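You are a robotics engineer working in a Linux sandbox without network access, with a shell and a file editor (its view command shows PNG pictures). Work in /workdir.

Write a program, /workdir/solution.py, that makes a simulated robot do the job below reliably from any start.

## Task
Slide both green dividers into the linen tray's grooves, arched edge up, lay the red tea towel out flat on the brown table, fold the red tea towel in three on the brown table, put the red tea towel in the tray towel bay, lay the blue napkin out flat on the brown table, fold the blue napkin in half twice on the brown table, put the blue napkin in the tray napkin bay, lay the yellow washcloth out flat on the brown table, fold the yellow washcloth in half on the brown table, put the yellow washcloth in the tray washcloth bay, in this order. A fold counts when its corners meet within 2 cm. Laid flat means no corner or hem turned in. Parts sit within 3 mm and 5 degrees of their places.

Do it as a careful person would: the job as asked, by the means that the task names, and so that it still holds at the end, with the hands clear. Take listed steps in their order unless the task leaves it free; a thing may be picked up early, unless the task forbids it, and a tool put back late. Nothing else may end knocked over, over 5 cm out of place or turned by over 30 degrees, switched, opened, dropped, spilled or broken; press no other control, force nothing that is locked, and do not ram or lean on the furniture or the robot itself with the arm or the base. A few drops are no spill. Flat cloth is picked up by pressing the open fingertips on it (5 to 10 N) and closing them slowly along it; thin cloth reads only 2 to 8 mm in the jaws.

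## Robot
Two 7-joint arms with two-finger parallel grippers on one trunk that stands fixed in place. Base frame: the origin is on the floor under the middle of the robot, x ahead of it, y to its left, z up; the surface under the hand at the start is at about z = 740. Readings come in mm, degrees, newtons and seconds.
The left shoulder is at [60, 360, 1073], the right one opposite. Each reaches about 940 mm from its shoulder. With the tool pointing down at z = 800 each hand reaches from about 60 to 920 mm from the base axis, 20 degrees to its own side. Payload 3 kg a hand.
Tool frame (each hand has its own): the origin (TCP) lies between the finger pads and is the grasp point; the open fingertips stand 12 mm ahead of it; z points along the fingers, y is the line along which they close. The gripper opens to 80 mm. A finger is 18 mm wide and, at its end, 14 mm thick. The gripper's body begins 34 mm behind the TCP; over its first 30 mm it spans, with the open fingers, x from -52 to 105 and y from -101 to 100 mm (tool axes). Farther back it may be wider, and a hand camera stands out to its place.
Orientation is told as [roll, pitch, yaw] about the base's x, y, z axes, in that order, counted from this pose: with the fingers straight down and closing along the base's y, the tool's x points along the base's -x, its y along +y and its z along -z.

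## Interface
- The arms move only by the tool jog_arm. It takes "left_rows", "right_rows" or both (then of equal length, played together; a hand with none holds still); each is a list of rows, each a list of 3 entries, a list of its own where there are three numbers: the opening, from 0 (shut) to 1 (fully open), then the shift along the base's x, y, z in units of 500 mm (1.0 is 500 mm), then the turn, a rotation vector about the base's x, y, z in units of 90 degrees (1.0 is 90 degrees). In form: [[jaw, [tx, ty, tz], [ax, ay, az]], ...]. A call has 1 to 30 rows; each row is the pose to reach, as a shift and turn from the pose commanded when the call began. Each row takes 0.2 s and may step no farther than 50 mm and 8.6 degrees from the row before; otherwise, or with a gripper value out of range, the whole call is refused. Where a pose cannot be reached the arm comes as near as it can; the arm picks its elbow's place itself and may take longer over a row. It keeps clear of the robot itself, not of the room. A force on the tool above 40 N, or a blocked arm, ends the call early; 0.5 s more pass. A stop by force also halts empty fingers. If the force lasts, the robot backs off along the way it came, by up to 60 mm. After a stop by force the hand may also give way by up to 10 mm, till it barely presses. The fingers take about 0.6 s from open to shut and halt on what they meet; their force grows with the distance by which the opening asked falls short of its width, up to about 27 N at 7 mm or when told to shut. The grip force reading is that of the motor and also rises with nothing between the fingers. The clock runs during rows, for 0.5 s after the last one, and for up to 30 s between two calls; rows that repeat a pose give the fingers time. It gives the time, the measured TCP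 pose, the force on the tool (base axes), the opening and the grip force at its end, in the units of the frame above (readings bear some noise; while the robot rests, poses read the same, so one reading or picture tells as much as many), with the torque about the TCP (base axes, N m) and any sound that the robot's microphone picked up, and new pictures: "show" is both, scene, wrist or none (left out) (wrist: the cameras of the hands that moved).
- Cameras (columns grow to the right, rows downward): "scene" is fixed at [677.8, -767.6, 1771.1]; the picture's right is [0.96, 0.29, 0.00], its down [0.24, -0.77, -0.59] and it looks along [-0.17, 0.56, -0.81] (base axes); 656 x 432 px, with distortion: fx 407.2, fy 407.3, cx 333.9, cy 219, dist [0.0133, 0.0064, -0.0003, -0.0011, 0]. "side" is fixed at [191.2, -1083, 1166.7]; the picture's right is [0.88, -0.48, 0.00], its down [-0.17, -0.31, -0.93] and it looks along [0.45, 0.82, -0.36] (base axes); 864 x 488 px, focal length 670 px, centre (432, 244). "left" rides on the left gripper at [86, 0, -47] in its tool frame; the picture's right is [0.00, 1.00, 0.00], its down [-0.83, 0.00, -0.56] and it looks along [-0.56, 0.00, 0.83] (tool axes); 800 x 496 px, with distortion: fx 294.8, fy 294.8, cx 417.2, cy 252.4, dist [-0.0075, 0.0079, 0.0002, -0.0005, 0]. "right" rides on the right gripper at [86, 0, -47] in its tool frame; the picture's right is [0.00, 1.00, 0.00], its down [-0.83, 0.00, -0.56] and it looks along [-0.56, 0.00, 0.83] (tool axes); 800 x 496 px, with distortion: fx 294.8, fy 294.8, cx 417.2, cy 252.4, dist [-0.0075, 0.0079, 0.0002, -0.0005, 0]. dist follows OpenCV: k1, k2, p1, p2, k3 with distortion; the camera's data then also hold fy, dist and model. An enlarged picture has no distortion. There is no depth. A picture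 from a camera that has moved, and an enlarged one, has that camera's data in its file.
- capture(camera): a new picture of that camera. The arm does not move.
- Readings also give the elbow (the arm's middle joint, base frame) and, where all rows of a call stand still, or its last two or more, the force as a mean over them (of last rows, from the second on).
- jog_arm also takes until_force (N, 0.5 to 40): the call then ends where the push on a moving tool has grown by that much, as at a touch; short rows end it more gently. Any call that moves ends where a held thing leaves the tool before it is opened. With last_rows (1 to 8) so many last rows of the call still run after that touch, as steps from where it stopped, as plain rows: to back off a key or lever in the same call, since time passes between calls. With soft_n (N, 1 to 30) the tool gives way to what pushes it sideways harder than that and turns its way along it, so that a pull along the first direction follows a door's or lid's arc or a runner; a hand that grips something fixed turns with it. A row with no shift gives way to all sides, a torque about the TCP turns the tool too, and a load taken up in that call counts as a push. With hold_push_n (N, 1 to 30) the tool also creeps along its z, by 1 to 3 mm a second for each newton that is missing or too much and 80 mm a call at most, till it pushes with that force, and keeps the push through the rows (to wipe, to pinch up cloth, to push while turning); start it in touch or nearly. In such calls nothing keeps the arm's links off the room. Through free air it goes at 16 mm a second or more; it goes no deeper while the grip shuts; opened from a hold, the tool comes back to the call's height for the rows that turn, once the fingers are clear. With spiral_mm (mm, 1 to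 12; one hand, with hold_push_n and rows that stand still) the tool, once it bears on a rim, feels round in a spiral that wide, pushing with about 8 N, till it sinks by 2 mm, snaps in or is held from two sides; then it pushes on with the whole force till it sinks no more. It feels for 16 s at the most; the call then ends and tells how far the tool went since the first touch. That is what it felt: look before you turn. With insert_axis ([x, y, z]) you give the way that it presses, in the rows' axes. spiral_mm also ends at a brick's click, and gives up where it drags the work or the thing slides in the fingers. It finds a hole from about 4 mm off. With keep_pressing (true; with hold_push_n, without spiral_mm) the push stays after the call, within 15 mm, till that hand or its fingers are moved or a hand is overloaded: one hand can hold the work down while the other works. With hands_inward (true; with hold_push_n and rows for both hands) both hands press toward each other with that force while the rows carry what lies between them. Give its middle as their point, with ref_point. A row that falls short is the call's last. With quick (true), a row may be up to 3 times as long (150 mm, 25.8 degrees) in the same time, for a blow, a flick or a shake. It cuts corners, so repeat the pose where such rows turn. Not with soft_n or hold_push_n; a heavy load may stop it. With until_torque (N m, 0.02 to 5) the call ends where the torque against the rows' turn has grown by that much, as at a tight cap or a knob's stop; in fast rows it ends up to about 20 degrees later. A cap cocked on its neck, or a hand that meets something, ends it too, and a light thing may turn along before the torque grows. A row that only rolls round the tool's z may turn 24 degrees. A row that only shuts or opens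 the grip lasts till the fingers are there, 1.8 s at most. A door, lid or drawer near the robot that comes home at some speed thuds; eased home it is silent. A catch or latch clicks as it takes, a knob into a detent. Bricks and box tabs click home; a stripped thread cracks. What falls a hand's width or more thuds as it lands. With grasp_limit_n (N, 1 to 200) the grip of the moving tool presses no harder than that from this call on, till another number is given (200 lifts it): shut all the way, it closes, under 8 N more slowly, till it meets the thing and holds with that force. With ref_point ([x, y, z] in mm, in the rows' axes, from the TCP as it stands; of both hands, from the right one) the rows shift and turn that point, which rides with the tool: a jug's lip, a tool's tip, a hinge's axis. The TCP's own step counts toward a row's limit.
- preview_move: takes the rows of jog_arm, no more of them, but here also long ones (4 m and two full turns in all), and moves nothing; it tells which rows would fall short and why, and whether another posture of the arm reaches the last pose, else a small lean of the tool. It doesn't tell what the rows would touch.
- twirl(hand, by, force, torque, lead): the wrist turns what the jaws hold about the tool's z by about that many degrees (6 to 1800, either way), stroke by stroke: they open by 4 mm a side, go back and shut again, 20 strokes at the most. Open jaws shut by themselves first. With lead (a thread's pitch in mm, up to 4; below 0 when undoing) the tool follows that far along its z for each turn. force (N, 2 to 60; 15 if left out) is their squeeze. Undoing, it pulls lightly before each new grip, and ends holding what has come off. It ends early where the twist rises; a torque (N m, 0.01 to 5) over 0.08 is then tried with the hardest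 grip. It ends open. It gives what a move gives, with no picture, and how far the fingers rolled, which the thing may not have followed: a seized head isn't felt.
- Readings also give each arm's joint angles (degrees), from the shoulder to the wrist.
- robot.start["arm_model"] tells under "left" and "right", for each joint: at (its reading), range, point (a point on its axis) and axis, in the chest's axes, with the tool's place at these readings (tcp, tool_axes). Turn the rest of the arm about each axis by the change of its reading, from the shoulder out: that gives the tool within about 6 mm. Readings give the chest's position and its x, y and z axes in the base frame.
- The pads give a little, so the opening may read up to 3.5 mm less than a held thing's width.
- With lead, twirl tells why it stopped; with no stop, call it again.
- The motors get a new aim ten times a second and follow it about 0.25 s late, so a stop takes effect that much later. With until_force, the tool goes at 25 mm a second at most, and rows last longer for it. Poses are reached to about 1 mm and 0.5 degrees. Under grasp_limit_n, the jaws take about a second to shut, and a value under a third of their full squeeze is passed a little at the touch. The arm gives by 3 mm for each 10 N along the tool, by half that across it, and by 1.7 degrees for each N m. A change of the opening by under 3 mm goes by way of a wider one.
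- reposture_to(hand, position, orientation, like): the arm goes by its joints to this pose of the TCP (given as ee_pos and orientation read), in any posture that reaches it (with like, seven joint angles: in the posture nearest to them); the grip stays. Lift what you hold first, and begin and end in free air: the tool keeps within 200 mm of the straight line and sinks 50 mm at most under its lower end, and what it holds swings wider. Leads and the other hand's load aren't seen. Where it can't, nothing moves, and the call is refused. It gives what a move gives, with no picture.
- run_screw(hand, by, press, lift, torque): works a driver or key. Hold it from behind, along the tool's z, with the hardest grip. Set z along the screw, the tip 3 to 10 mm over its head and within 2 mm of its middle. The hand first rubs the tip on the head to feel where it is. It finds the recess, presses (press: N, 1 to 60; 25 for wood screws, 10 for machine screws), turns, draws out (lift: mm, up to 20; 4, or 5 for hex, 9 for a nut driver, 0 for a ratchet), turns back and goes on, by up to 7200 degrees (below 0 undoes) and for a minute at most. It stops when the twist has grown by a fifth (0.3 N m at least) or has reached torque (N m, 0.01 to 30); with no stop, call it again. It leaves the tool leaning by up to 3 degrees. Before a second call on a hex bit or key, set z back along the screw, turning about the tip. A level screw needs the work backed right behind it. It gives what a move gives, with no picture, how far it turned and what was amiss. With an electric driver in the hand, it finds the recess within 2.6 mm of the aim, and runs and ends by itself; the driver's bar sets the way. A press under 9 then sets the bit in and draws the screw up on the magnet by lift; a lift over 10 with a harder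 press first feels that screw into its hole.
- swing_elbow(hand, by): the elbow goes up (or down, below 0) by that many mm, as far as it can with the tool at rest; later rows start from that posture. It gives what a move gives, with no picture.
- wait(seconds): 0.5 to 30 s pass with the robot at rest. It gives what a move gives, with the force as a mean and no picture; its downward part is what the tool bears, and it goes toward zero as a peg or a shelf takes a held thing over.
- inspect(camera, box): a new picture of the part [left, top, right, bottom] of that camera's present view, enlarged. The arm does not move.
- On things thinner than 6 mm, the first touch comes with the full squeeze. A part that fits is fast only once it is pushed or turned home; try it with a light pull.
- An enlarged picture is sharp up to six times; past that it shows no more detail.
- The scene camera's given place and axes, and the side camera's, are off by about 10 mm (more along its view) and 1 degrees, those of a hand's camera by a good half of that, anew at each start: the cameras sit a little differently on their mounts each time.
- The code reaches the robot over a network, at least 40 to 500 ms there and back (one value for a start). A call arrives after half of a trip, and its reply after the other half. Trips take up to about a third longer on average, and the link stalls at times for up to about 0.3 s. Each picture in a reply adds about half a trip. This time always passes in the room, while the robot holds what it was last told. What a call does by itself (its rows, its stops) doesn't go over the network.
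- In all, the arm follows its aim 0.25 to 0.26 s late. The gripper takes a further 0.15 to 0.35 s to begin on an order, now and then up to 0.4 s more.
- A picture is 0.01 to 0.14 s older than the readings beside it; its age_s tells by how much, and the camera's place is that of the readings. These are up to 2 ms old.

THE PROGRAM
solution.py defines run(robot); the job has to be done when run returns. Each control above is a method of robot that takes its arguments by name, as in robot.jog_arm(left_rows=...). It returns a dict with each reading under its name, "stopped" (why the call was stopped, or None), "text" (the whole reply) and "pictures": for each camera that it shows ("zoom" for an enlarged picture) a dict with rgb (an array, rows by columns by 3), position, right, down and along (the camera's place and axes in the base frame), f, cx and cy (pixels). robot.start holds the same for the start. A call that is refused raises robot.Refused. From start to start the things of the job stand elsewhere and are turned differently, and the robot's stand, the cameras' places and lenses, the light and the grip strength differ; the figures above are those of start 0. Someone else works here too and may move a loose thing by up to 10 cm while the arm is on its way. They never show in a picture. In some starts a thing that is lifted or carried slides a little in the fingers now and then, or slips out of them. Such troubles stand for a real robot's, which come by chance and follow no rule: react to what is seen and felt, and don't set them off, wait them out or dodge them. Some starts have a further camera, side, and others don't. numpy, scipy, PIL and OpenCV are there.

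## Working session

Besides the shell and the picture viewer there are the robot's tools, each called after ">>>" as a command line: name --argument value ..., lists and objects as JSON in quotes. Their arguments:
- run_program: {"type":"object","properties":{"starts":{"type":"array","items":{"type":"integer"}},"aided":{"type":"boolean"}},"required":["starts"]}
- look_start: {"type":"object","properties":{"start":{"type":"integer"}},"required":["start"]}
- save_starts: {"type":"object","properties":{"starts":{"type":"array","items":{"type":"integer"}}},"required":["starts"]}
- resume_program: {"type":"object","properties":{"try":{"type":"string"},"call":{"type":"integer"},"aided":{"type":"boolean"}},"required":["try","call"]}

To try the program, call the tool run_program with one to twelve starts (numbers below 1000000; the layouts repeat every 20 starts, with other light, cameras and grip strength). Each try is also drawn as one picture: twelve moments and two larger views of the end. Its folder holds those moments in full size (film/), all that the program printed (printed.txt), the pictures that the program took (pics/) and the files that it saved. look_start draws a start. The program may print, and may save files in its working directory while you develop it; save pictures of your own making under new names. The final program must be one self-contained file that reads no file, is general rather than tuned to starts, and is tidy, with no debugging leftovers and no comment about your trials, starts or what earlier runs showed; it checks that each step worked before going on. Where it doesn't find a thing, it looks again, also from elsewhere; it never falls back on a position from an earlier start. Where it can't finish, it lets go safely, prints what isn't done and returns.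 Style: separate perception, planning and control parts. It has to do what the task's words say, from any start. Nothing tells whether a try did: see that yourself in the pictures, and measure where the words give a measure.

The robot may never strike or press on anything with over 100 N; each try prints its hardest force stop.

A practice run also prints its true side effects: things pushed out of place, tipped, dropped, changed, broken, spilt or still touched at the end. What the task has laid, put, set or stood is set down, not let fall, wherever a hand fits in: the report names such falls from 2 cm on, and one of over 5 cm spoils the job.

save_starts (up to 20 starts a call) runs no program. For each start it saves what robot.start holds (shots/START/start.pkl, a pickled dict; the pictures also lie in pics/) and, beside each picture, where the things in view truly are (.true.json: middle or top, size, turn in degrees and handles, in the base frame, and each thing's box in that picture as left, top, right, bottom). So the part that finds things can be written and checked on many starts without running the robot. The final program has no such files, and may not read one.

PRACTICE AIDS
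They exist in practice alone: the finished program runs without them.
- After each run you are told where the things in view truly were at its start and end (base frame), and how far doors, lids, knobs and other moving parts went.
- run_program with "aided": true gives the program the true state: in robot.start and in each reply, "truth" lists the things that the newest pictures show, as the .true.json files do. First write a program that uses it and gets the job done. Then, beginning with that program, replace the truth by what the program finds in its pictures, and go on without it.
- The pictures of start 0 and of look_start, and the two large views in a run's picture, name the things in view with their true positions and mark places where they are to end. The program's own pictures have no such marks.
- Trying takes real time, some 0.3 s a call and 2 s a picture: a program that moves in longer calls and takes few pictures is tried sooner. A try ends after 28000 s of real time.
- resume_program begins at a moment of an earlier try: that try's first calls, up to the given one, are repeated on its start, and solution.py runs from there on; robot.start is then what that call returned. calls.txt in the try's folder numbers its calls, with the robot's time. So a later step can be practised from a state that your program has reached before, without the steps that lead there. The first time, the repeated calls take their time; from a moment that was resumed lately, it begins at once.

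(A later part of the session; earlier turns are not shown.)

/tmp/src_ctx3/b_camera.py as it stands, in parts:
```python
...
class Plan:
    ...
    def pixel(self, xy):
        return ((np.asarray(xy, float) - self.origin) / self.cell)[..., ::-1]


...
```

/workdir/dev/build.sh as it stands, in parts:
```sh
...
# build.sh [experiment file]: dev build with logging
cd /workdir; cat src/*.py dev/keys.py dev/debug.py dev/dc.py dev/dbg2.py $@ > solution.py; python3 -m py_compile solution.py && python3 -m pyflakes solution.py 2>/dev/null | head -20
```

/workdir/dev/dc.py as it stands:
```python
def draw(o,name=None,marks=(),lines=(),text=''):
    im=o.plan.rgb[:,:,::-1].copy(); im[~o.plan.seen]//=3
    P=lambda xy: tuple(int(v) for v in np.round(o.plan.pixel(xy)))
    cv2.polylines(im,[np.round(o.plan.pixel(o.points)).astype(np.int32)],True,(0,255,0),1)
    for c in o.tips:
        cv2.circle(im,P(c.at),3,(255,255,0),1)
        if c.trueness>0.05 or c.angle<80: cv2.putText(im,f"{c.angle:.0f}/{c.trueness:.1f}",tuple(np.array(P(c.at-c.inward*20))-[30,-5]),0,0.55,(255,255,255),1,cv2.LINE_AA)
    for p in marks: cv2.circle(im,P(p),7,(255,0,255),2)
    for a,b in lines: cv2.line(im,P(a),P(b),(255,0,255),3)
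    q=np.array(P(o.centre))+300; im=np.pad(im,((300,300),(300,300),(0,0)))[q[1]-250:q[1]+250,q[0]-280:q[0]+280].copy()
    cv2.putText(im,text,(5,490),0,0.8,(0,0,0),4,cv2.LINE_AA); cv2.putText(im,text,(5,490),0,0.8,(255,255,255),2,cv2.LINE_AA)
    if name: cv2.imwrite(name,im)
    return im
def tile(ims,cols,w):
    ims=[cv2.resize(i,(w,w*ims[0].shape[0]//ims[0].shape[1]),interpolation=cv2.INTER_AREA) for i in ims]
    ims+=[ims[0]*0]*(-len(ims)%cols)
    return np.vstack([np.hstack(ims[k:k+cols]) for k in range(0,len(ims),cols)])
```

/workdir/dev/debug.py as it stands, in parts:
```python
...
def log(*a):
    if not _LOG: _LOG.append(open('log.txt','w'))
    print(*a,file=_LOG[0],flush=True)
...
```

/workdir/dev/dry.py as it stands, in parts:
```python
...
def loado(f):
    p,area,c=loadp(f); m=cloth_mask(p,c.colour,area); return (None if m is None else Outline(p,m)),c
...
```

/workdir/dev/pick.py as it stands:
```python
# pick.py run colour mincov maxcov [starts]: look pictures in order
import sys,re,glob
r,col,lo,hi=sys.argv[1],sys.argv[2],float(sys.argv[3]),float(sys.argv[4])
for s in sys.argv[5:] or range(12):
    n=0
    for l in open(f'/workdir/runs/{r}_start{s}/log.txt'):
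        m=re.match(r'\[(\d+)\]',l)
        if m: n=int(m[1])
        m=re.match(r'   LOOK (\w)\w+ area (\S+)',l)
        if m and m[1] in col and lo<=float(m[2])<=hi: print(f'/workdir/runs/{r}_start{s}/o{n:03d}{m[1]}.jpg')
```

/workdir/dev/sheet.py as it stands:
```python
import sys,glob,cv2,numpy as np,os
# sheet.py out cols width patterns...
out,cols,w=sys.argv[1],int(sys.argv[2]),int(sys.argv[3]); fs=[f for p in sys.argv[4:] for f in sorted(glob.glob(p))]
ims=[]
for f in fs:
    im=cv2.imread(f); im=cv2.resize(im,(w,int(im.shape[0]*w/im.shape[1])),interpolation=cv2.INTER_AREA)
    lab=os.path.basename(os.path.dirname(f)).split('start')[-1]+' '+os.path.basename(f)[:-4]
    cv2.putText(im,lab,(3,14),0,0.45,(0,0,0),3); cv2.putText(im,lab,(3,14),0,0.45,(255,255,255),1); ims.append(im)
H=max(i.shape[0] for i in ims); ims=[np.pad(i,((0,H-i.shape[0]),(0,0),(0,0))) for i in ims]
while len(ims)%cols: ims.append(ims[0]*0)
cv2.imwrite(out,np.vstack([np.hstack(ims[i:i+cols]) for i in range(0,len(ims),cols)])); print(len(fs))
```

View /workdir/v/a.png

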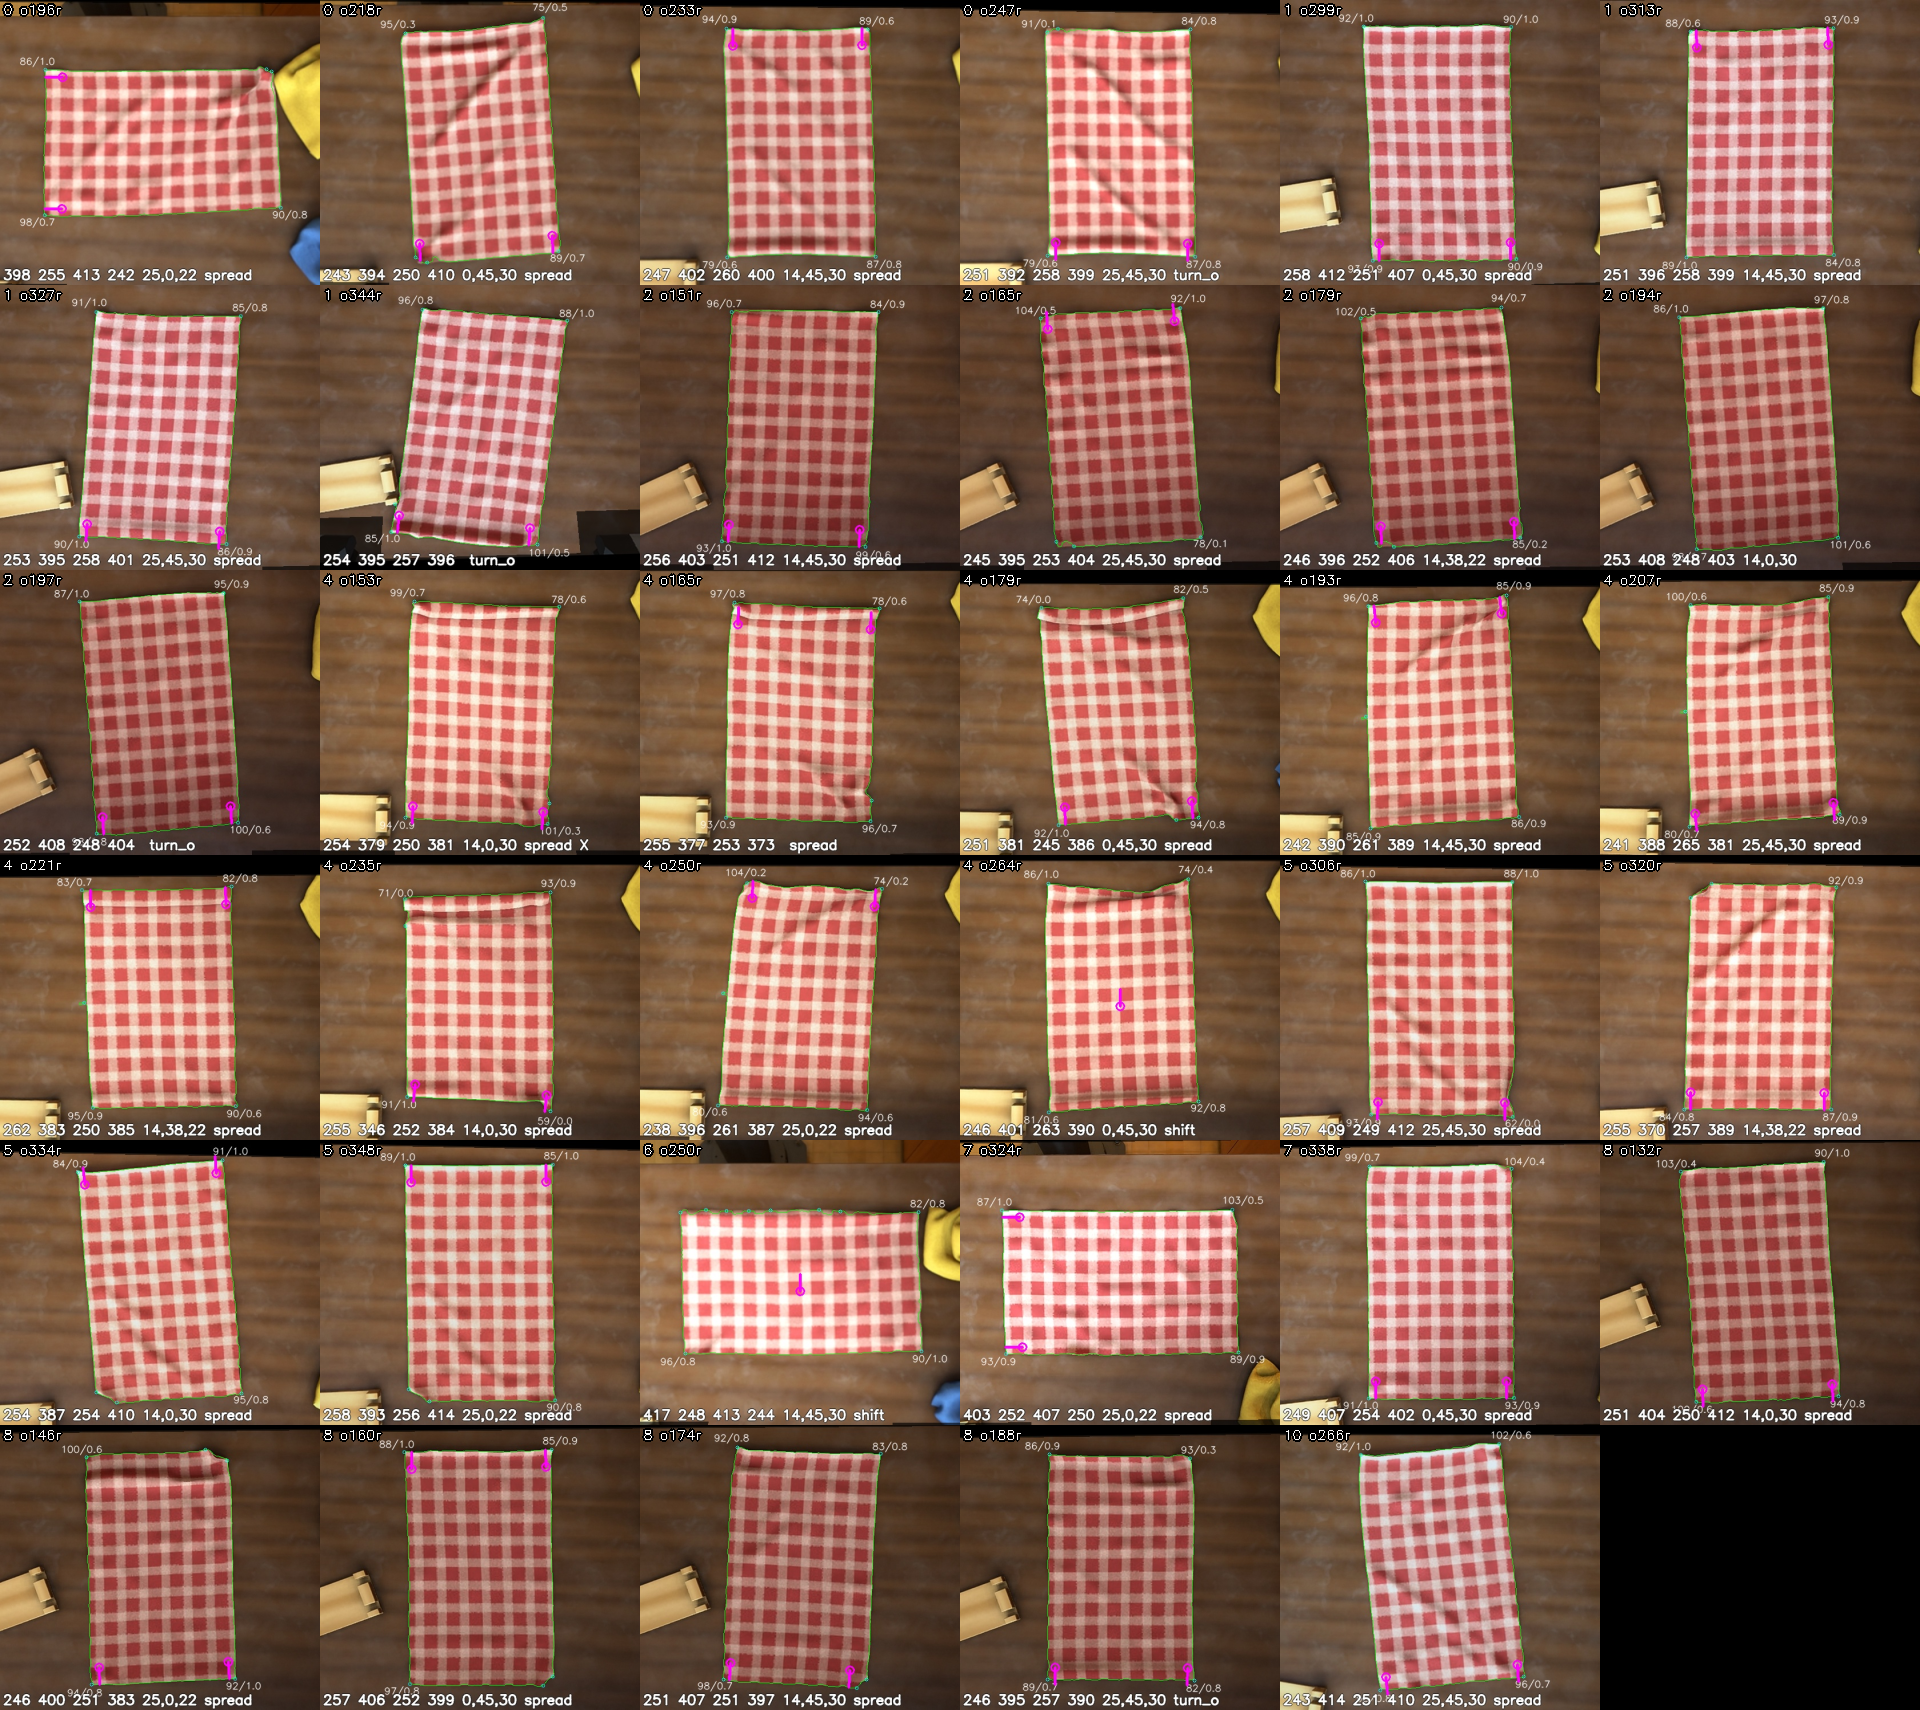

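```bash
cd /workdir && grep -h -B1 "TRUTH flat\|TRUTH fold\|TRUTH bay" runs/013_start{0,1,2,8}/log.txt | grep "TRUTH" | cut -c1-330; python3 - <<'E'
exec(open('/workdir/dev/dry.py').read())
ims=[]
for f in ['1/p299','1/p313','1/p344','2/p194','8/p132','7/p338']:
    o,c=loado(f'/workdir/runs/013_start{f}.pkl'); q=o.plan.pixel(o.centre).astype(int)
    ims.append(cv2.resize(o.plan.rgb[q[1]-230:q[1]+230,q[0]-160:q[0]+160,::-1],None,fx=1.7,fy=1.7,interpolation=cv2.INTER_CUBIC))
cv2.imwrite('/workdir/v/a.png',tile(ims,3,544))
E
```

```text
   TRUTH flat red {'centre': [556.0, 114.0, 742.0], 'corners': [[359.0, 231.0, 756.0], [350.0, -16.0, 741.0], [748.0, -8.0, 742.0], [747.0, 242.0, 752.0]], 'top_z': 756.0}
   TRUTH fold red {'centre': [506.0, 114.0, 743.0], 'corners': [[359.0, 231.0, 756.0], [355.0, -17.0, 741.0], [616.0, -13.0, 744.0], [616.0, 244.0, 741.0]], 'top_z': 757.0}
   TRUTH fold red {'centre': [558.0, 117.0, 744.0], 'corners': [[491.0, 244.0, 749.0], [494.0, -15.0, 746.0], [625.0, -11.0, 742.0], [621.0, 246.0, 741.0]], 'top_z': 762.0}
   TRUTH bay red {'centre': [420.0, -477.0, 761.0], 'corners': [[348.0, -375.0, 760.0], [383.0, -590.0, 754.0], [485.0, -588.0, 769.0], [471.0, -369.0, 766.0]], 'top_z': 788.0}
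   TRUTH flat blue {'centre': [531.0, 133.0, 742.0], 'corners': [[400.0, 277.0, 741.0], [402.0, -18.0, 753.0], [678.0, -11.0, 744.0], [673.0, 272.0, 741.0]], 'top_z': 755.0}
   TRUTH fold blue {'centre': [613.0, 133.0, 743.0], 'corners': [[543.0, 280.0, 742.0], [547.0, -17.0, 755.0], [681.0, -11.0, 741.0], [674.0, 276.0, 741.0]], 'top_z': 758.0}
   TRUTH fold blue {'centre': [613.0, 53.0, 745.0], 'corners': [[531.0, 114.0, 743.0], [550.0, -29.0, 755.0], [690.0, -9.0, 755.0], [672.0, 136.0, 753.0]], 'top_z': 773.0}
   TRUTH bay blue {'centre': [609.0, -474.0, 763.0], 'corners': [[533.0, -503.0, 750.0], [673.0, -542.0, 753.0], [691.0, -426.0, 753.0], [611.0, -372.0, 750.0]], 'top_z': 808.0}
   TRUTH flat red {'centre': [579.0, 84.0, 742.0], 'corners': [[367.0, -12.0, 754.0], [760.0, -70.0, 742.0], [783.0, 179.0, 741.0], [389.0, 237.0, 748.0]], 'top_z': 754.0}
   TRUTH fold red {'centre': [527.0, 96.0, 743.0], 'corners': [[368.0, -12.0, 754.0], [629.0, -41.0, 743.0], [645.0, 218.0, 741.0], [383.0, 236.0, 748.0]], 'top_z': 760.0}
   TRUTH flat red {'centre': [570.0, 140.0, 741.0], 'corners': [[363.0, 250.0, 755.0], [372.0, -3.0, 742.0], [784.0, 27.0, 741.0], [759.0, 273.0, 752.0]], 'top_z': 755.0}
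   TRUTH fold red {'centre': [570.0, 140.0, 741.0], 'corners': [[363.0, 250.0, 755.0], [372.0, -3.0, 742.0], [784.0, 27.0, 741.0], [759.0, 273.0, 752.0]], 'top_z': 755.0}
   TRUTH fold red {'centre': [505.0, 137.0, 742.0], 'corners': [[343.0, 248.0, 755.0], [354.0, -2.0, 743.0], [633.0, 18.0, 742.0], [608.0, 276.0, 741.0]], 'top_z': 756.0}
   TRUTH fold red {'centre': [557.0, 141.0, 744.0], 'corners': [[474.0, 260.0, 756.0], [508.0, 4.0, 755.0], [644.0, 22.0, 741.0], [608.0, 277.0, 741.0]], 'top_z': 763.0}
   TRUTH bay red {'centre': [423.0, -474.0, 764.0], 'corners': [[349.0, -390.0, 766.0], [399.0, -588.0, 760.0], [473.0, -609.0, 759.0], [522.0, -380.0, 761.0]], 'top_z': 810.0}
   TRUTH flat red {'centre': [559.0, 123.0, 742.0], 'corners': [[367.0, 246.0, 746.0], [355.0, -2.0, 746.0], [748.0, -2.0, 741.0], [751.0, 251.0, 744.0]], 'top_z': 757.0}
   TRUTH fold red {'centre': [501.0, 125.0, 744.0], 'corners': [[368.0, 249.0, 746.0], [356.0, 0.0, 745.0], [614.0, 4.0, 741.0], [598.0, 251.0, 741.0]], 'top_z': 763.0}
   TRUTH fold red {'centre': [546.0, 125.0, 745.0], 'corners': [[484.0, 255.0, 742.0], [484.0, -4.0, 744.0], [618.0, 4.0, 741.0], [605.0, 251.0, 755.0]], 'top_z': 762.0}
   TRUTH bay red {'centre': [426.0, -476.0, 761.0], 'corners': [[357.0, -384.0, 775.0], [416.0, -608.0, 767.0], [494.0, -578.0, 755.0], [449.0, -364.0, 759.0]], 'top_z': 790.0}
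```

View /workdir/v/a.png

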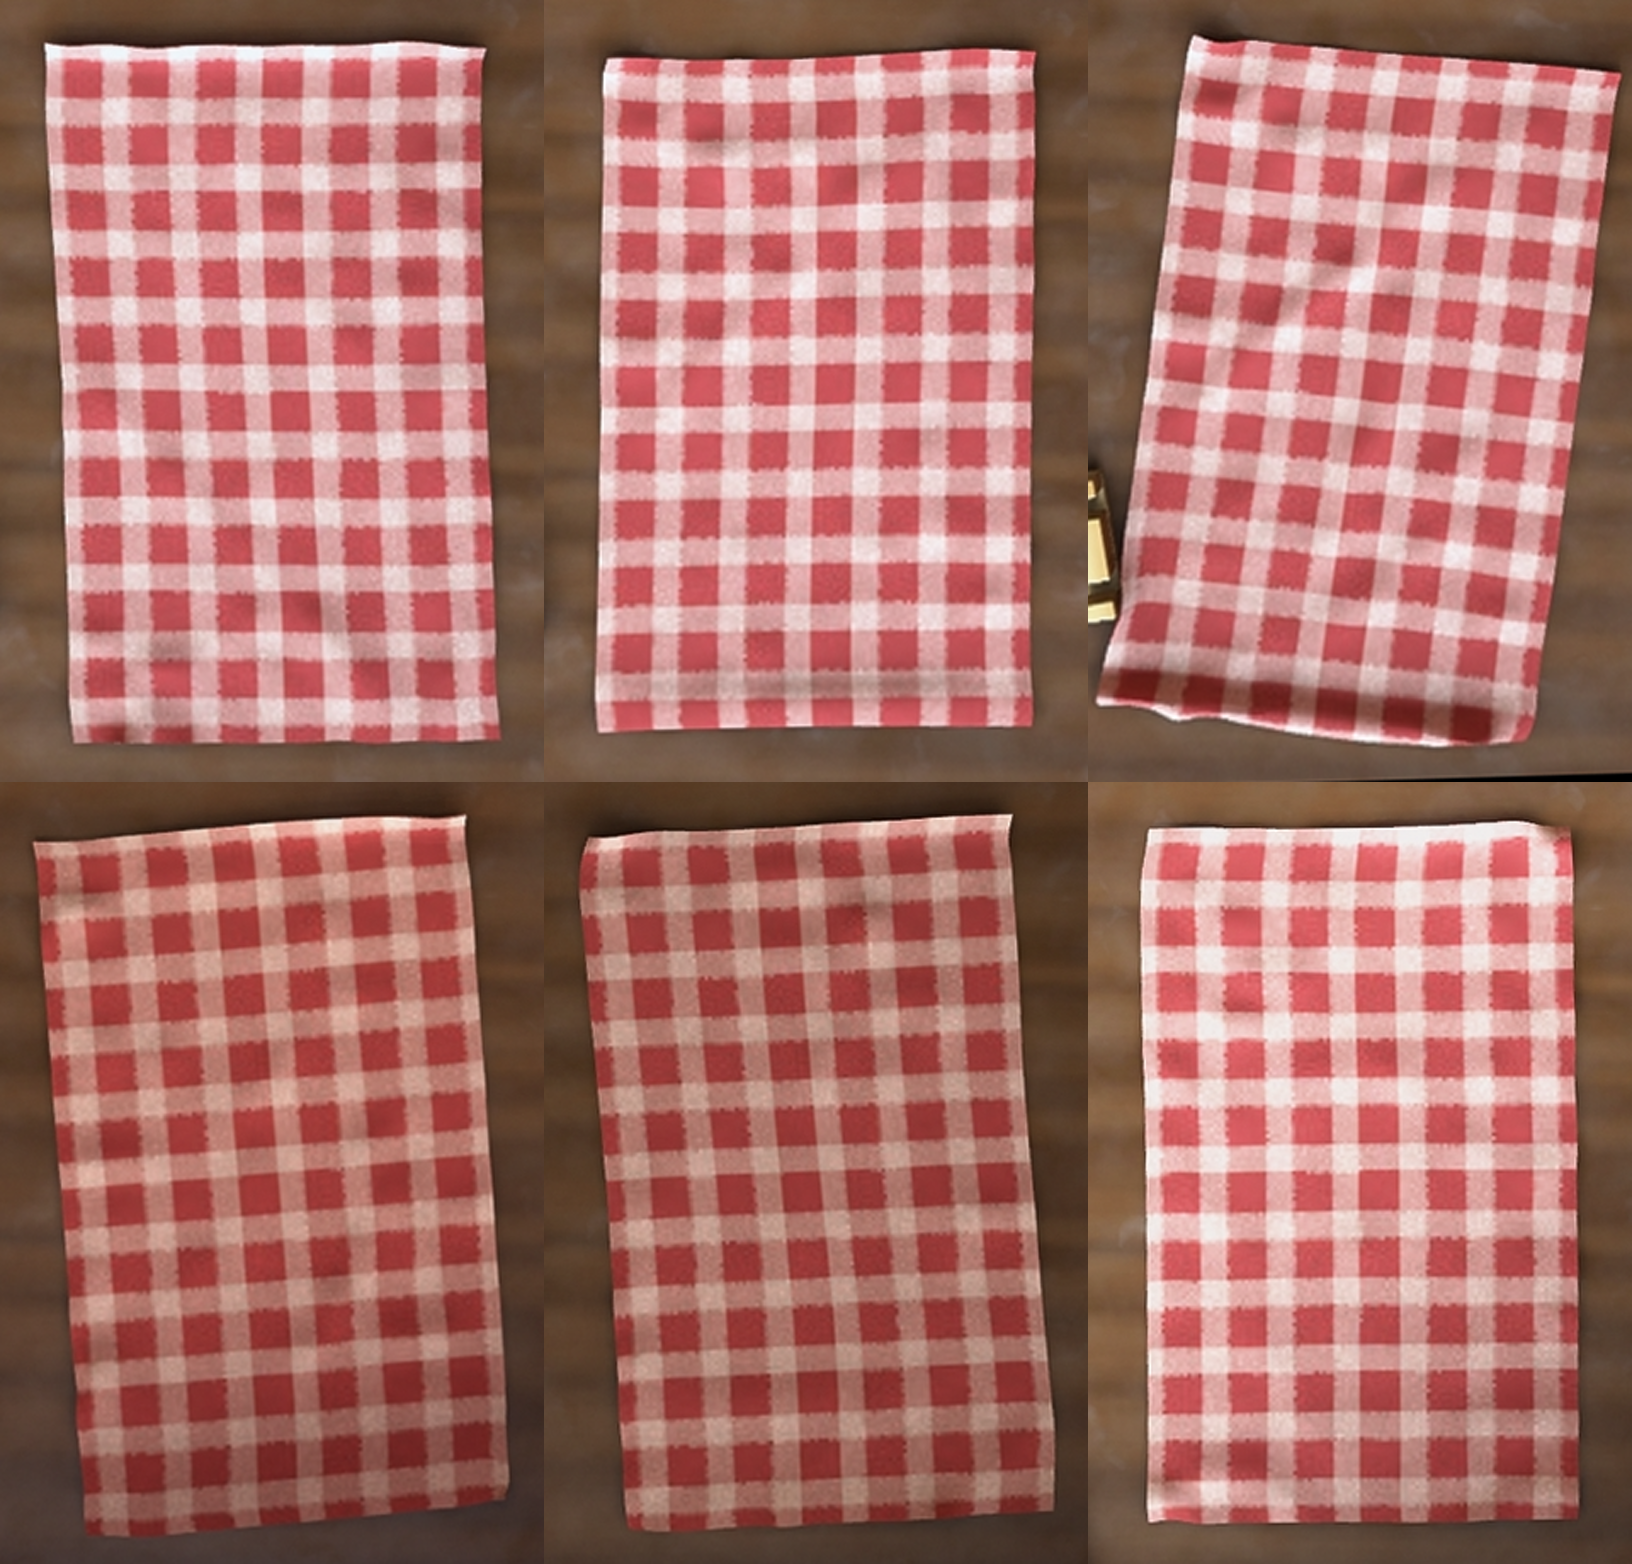

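```bash
cd /workdir && cat > dev/folds.py <<'E'
import sys,re,glob
r=sys.argv[1]; col=sys.argv[2]
for s in sys.argv[3:] or range(12):
    n=0; want=False; d=f'/workdir/runs/{r}_start{s}'
    for l in open(d+'/log.txt'):
        m=re.match(r'\[(\d+)\]',l)
        if m: n=int(m[1])
        if l.startswith('NOTE t '): want=glob.glob(f'{d}/f{n:03d}_turn*')
        m=re.match(r'   LOOK (\w)',l)
        if m and want:
            if m[1] in col: print(want[0],f'{d}/o{n:03d}{m[1]}.jpg')
            want=False
E
python3 dev/sheet.py v/a.png 4 450 $(python3 dev/folds.py 013 r)
```

```text
14
```

View /workdir/v/a.png

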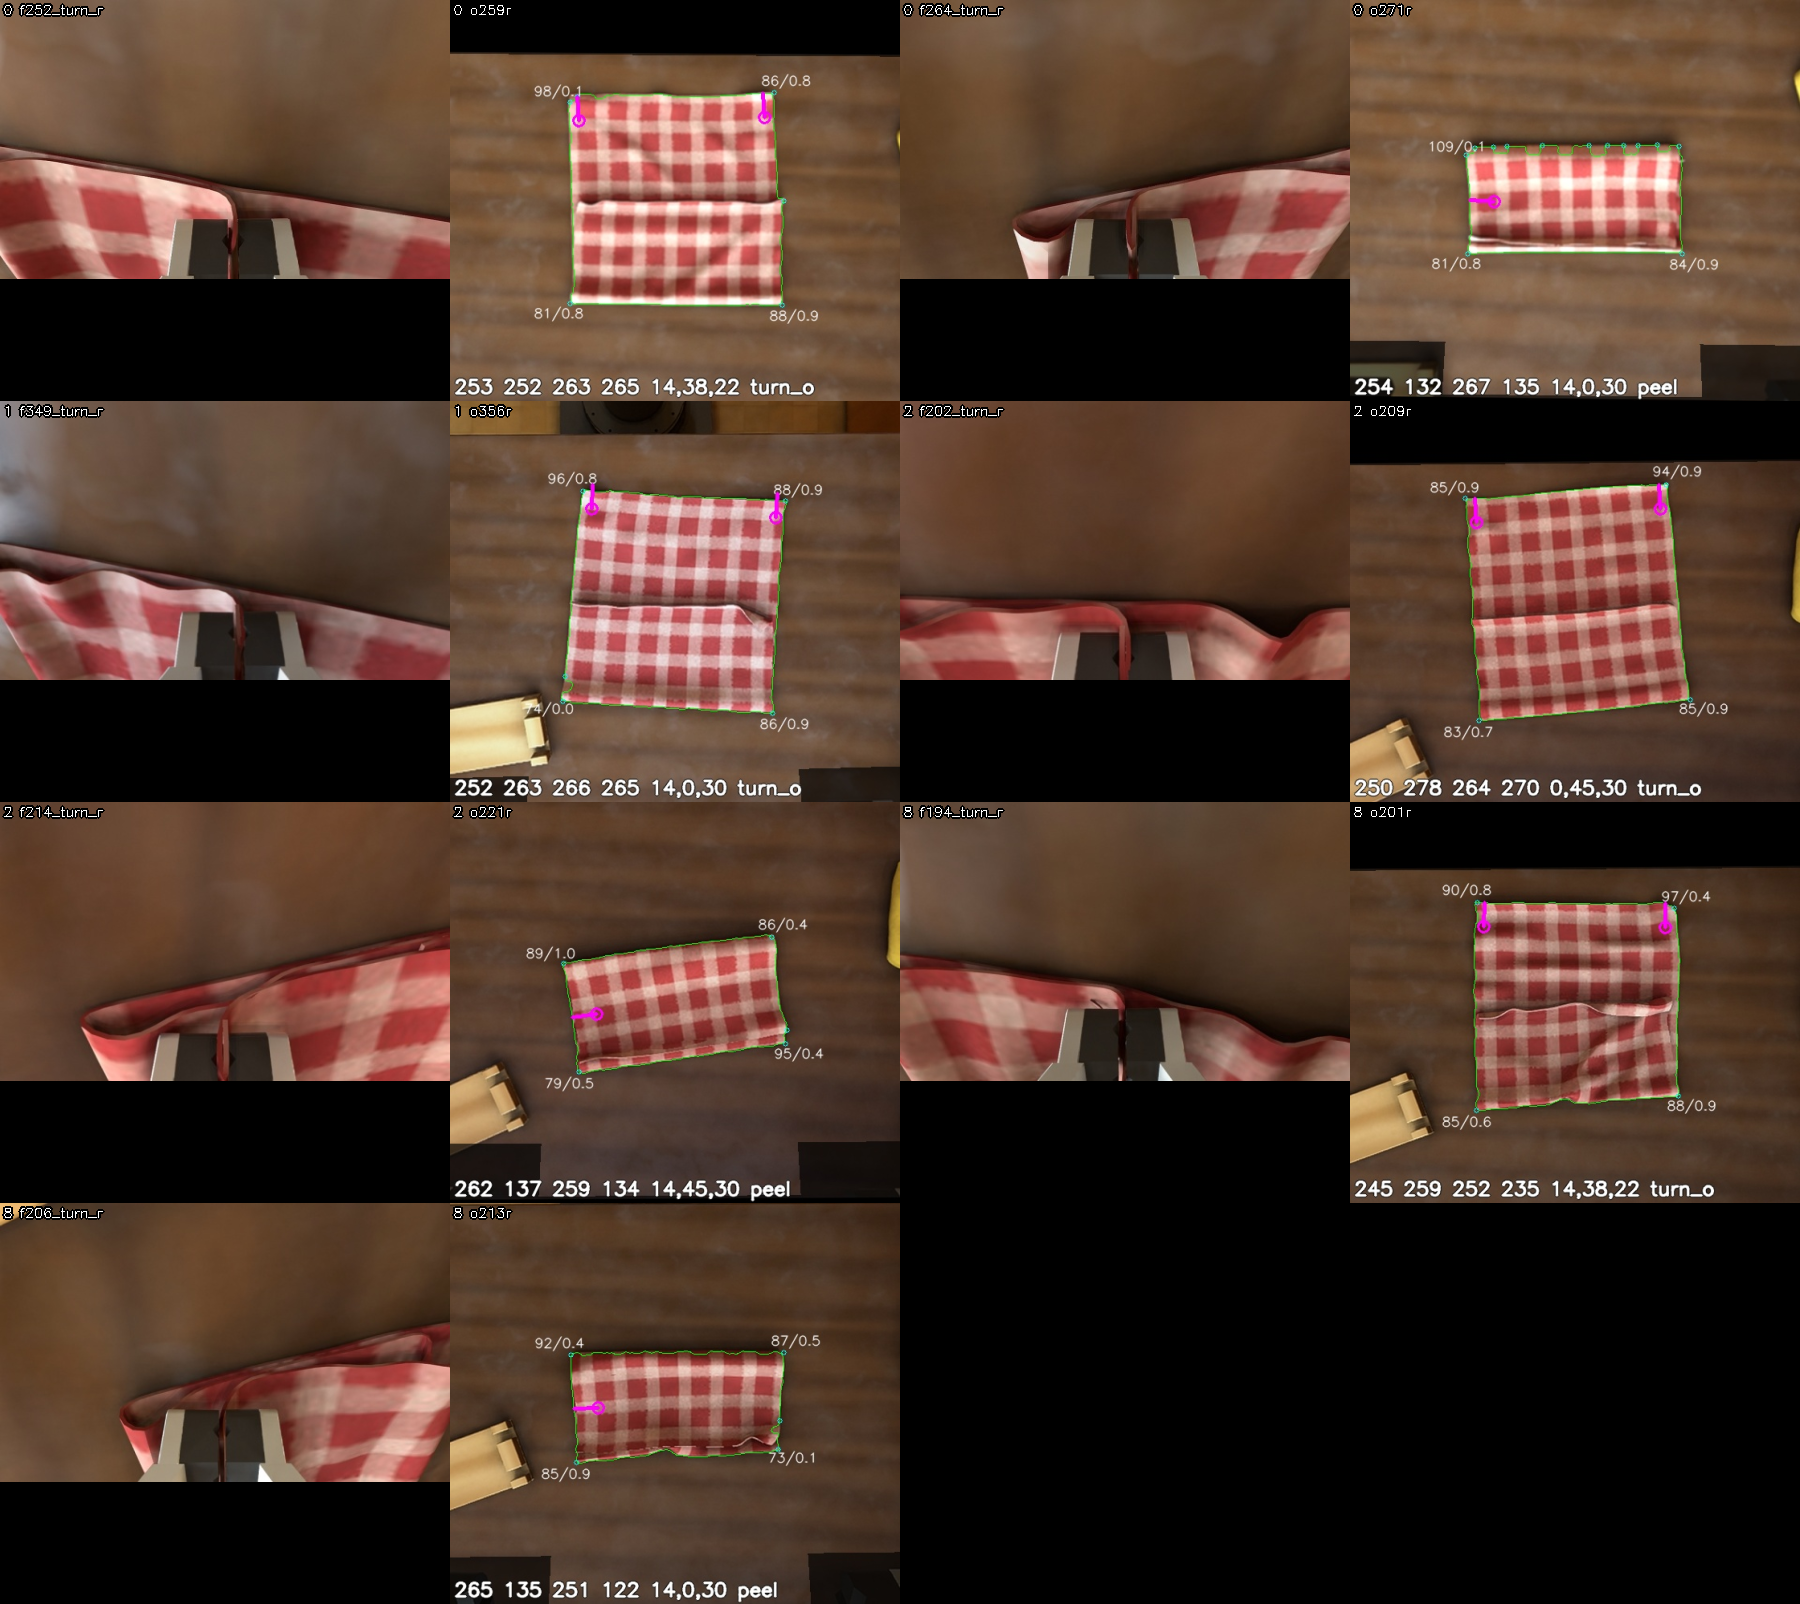

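```bash
cd /workdir && python3 dev/sheet.py v/a.png 4 400 $(python3 dev/folds.py 013 b); python3 dev/sheet.py v/b.png 7 270 $(python3 dev/pick.py 013 b 0.85 2 | head -35)
```

```text
12
29
```

View /workdir/v/a.png

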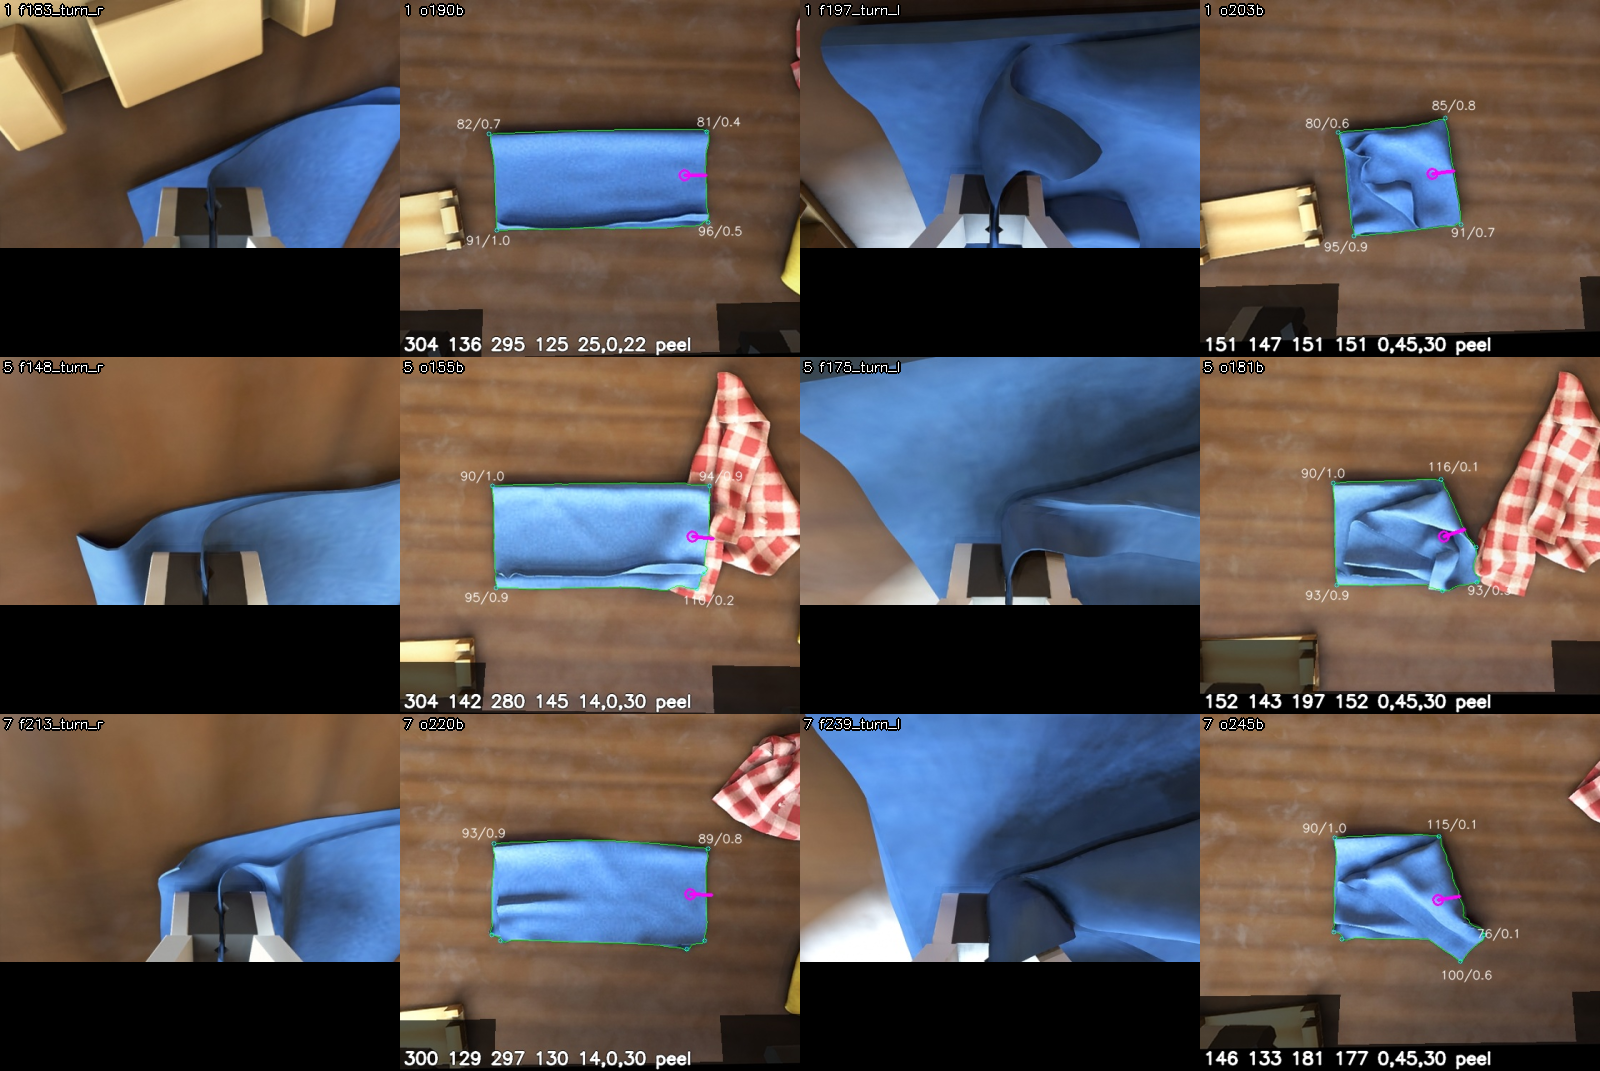

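View /workdir/v/b.png

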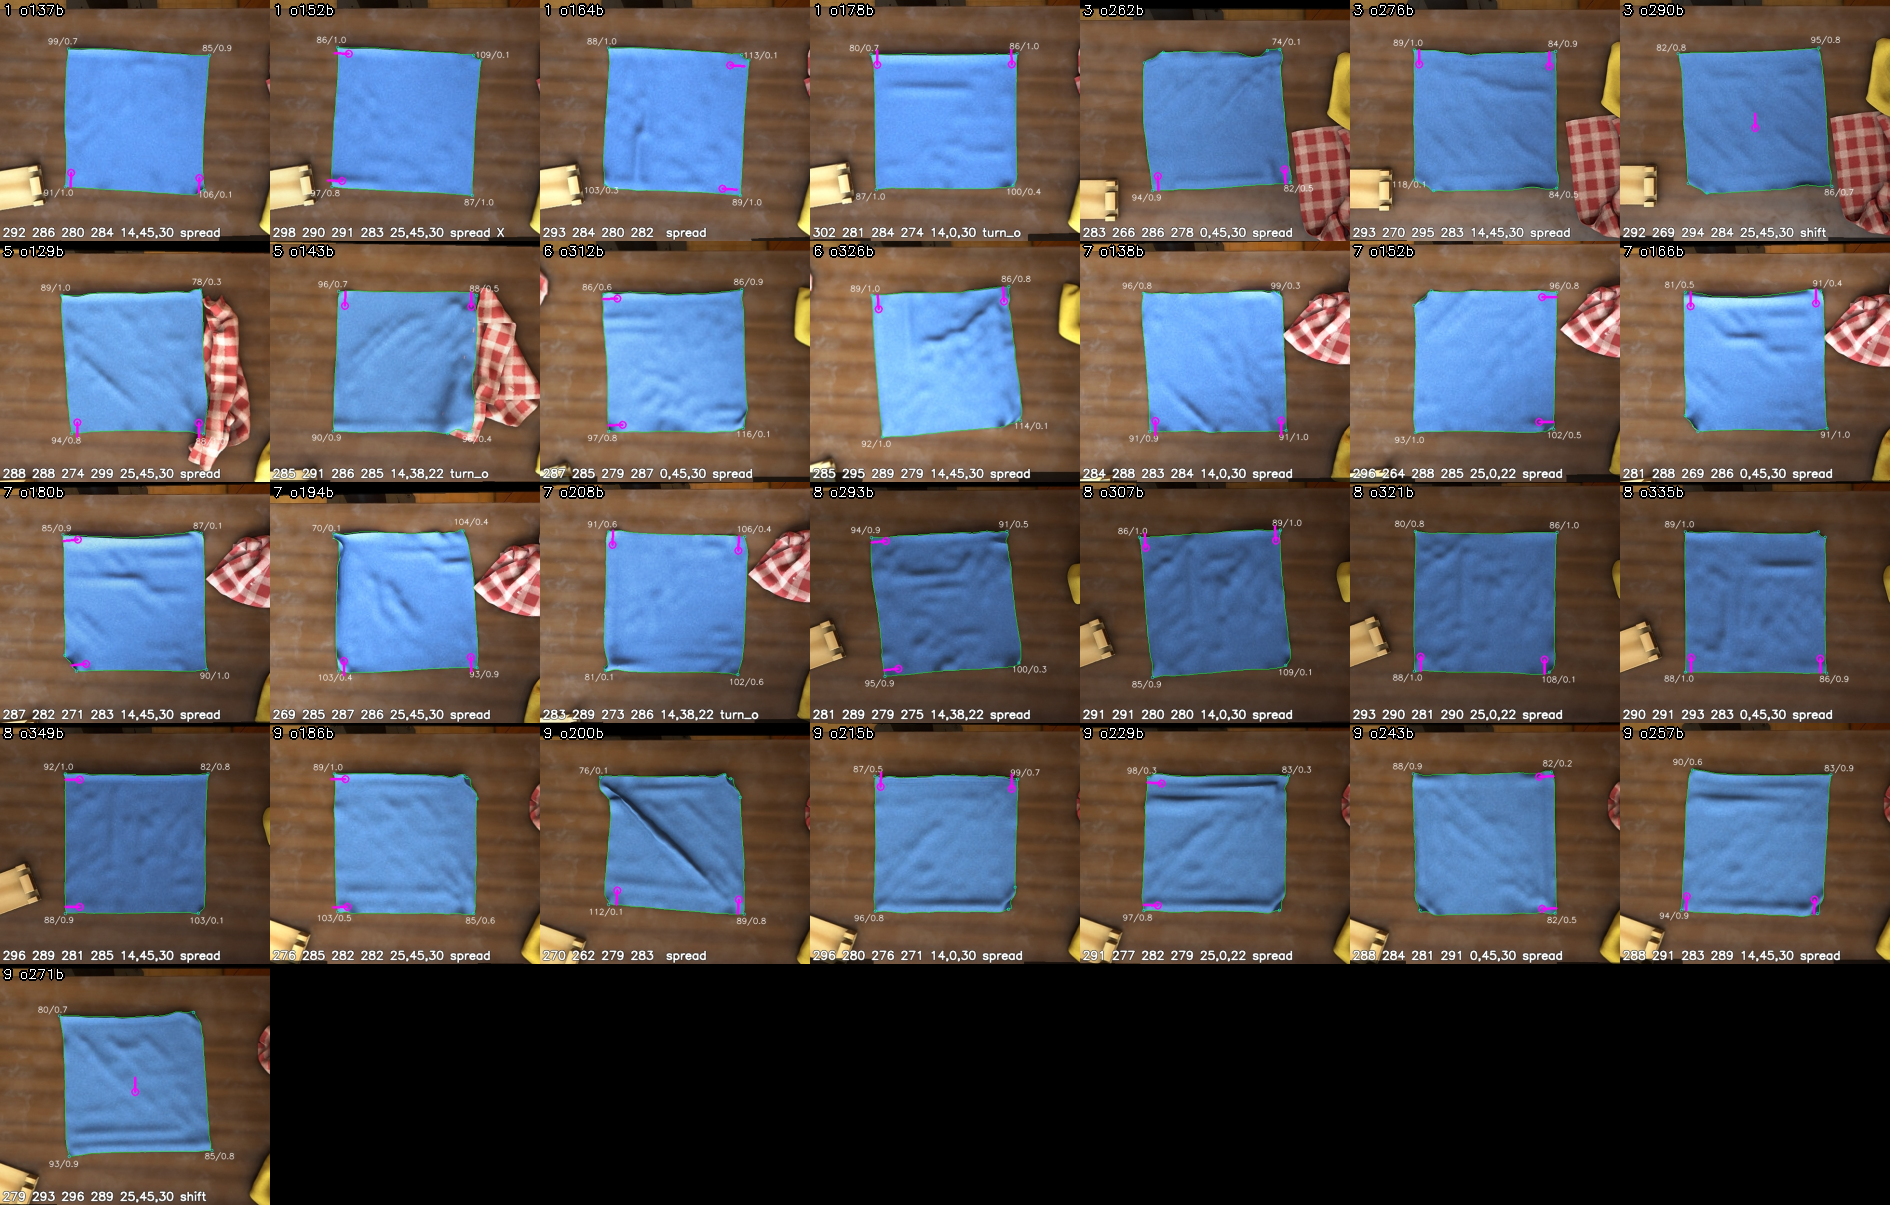

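```bash
cd /workdir && python3 - <<'E'
import glob,cv2,numpy as np,re
exec(open('dev/dc.py').read())
ims=[]
for f in sorted(glob.glob('runs/013_start*/l[0-9]*.jpg')):
    im=cv2.imread(f)[100:470,170:660].copy(); cv2.putText(im,f[14:-4],(5,25),0,0.9,(255,255,255),2); ims.append(im)
print(len(ims)); cv2.imwrite('v/a.png',tile(ims,5,380))
E
python3 dev/sheet.py v/b.png 7 270 $(ls runs/013_start*/b[0-9]*.jpg) $(ls runs/013_start{0,2,8,10}/s*_{hang,in,down}_scene.jpg | sort)
```

```text
19
20
```

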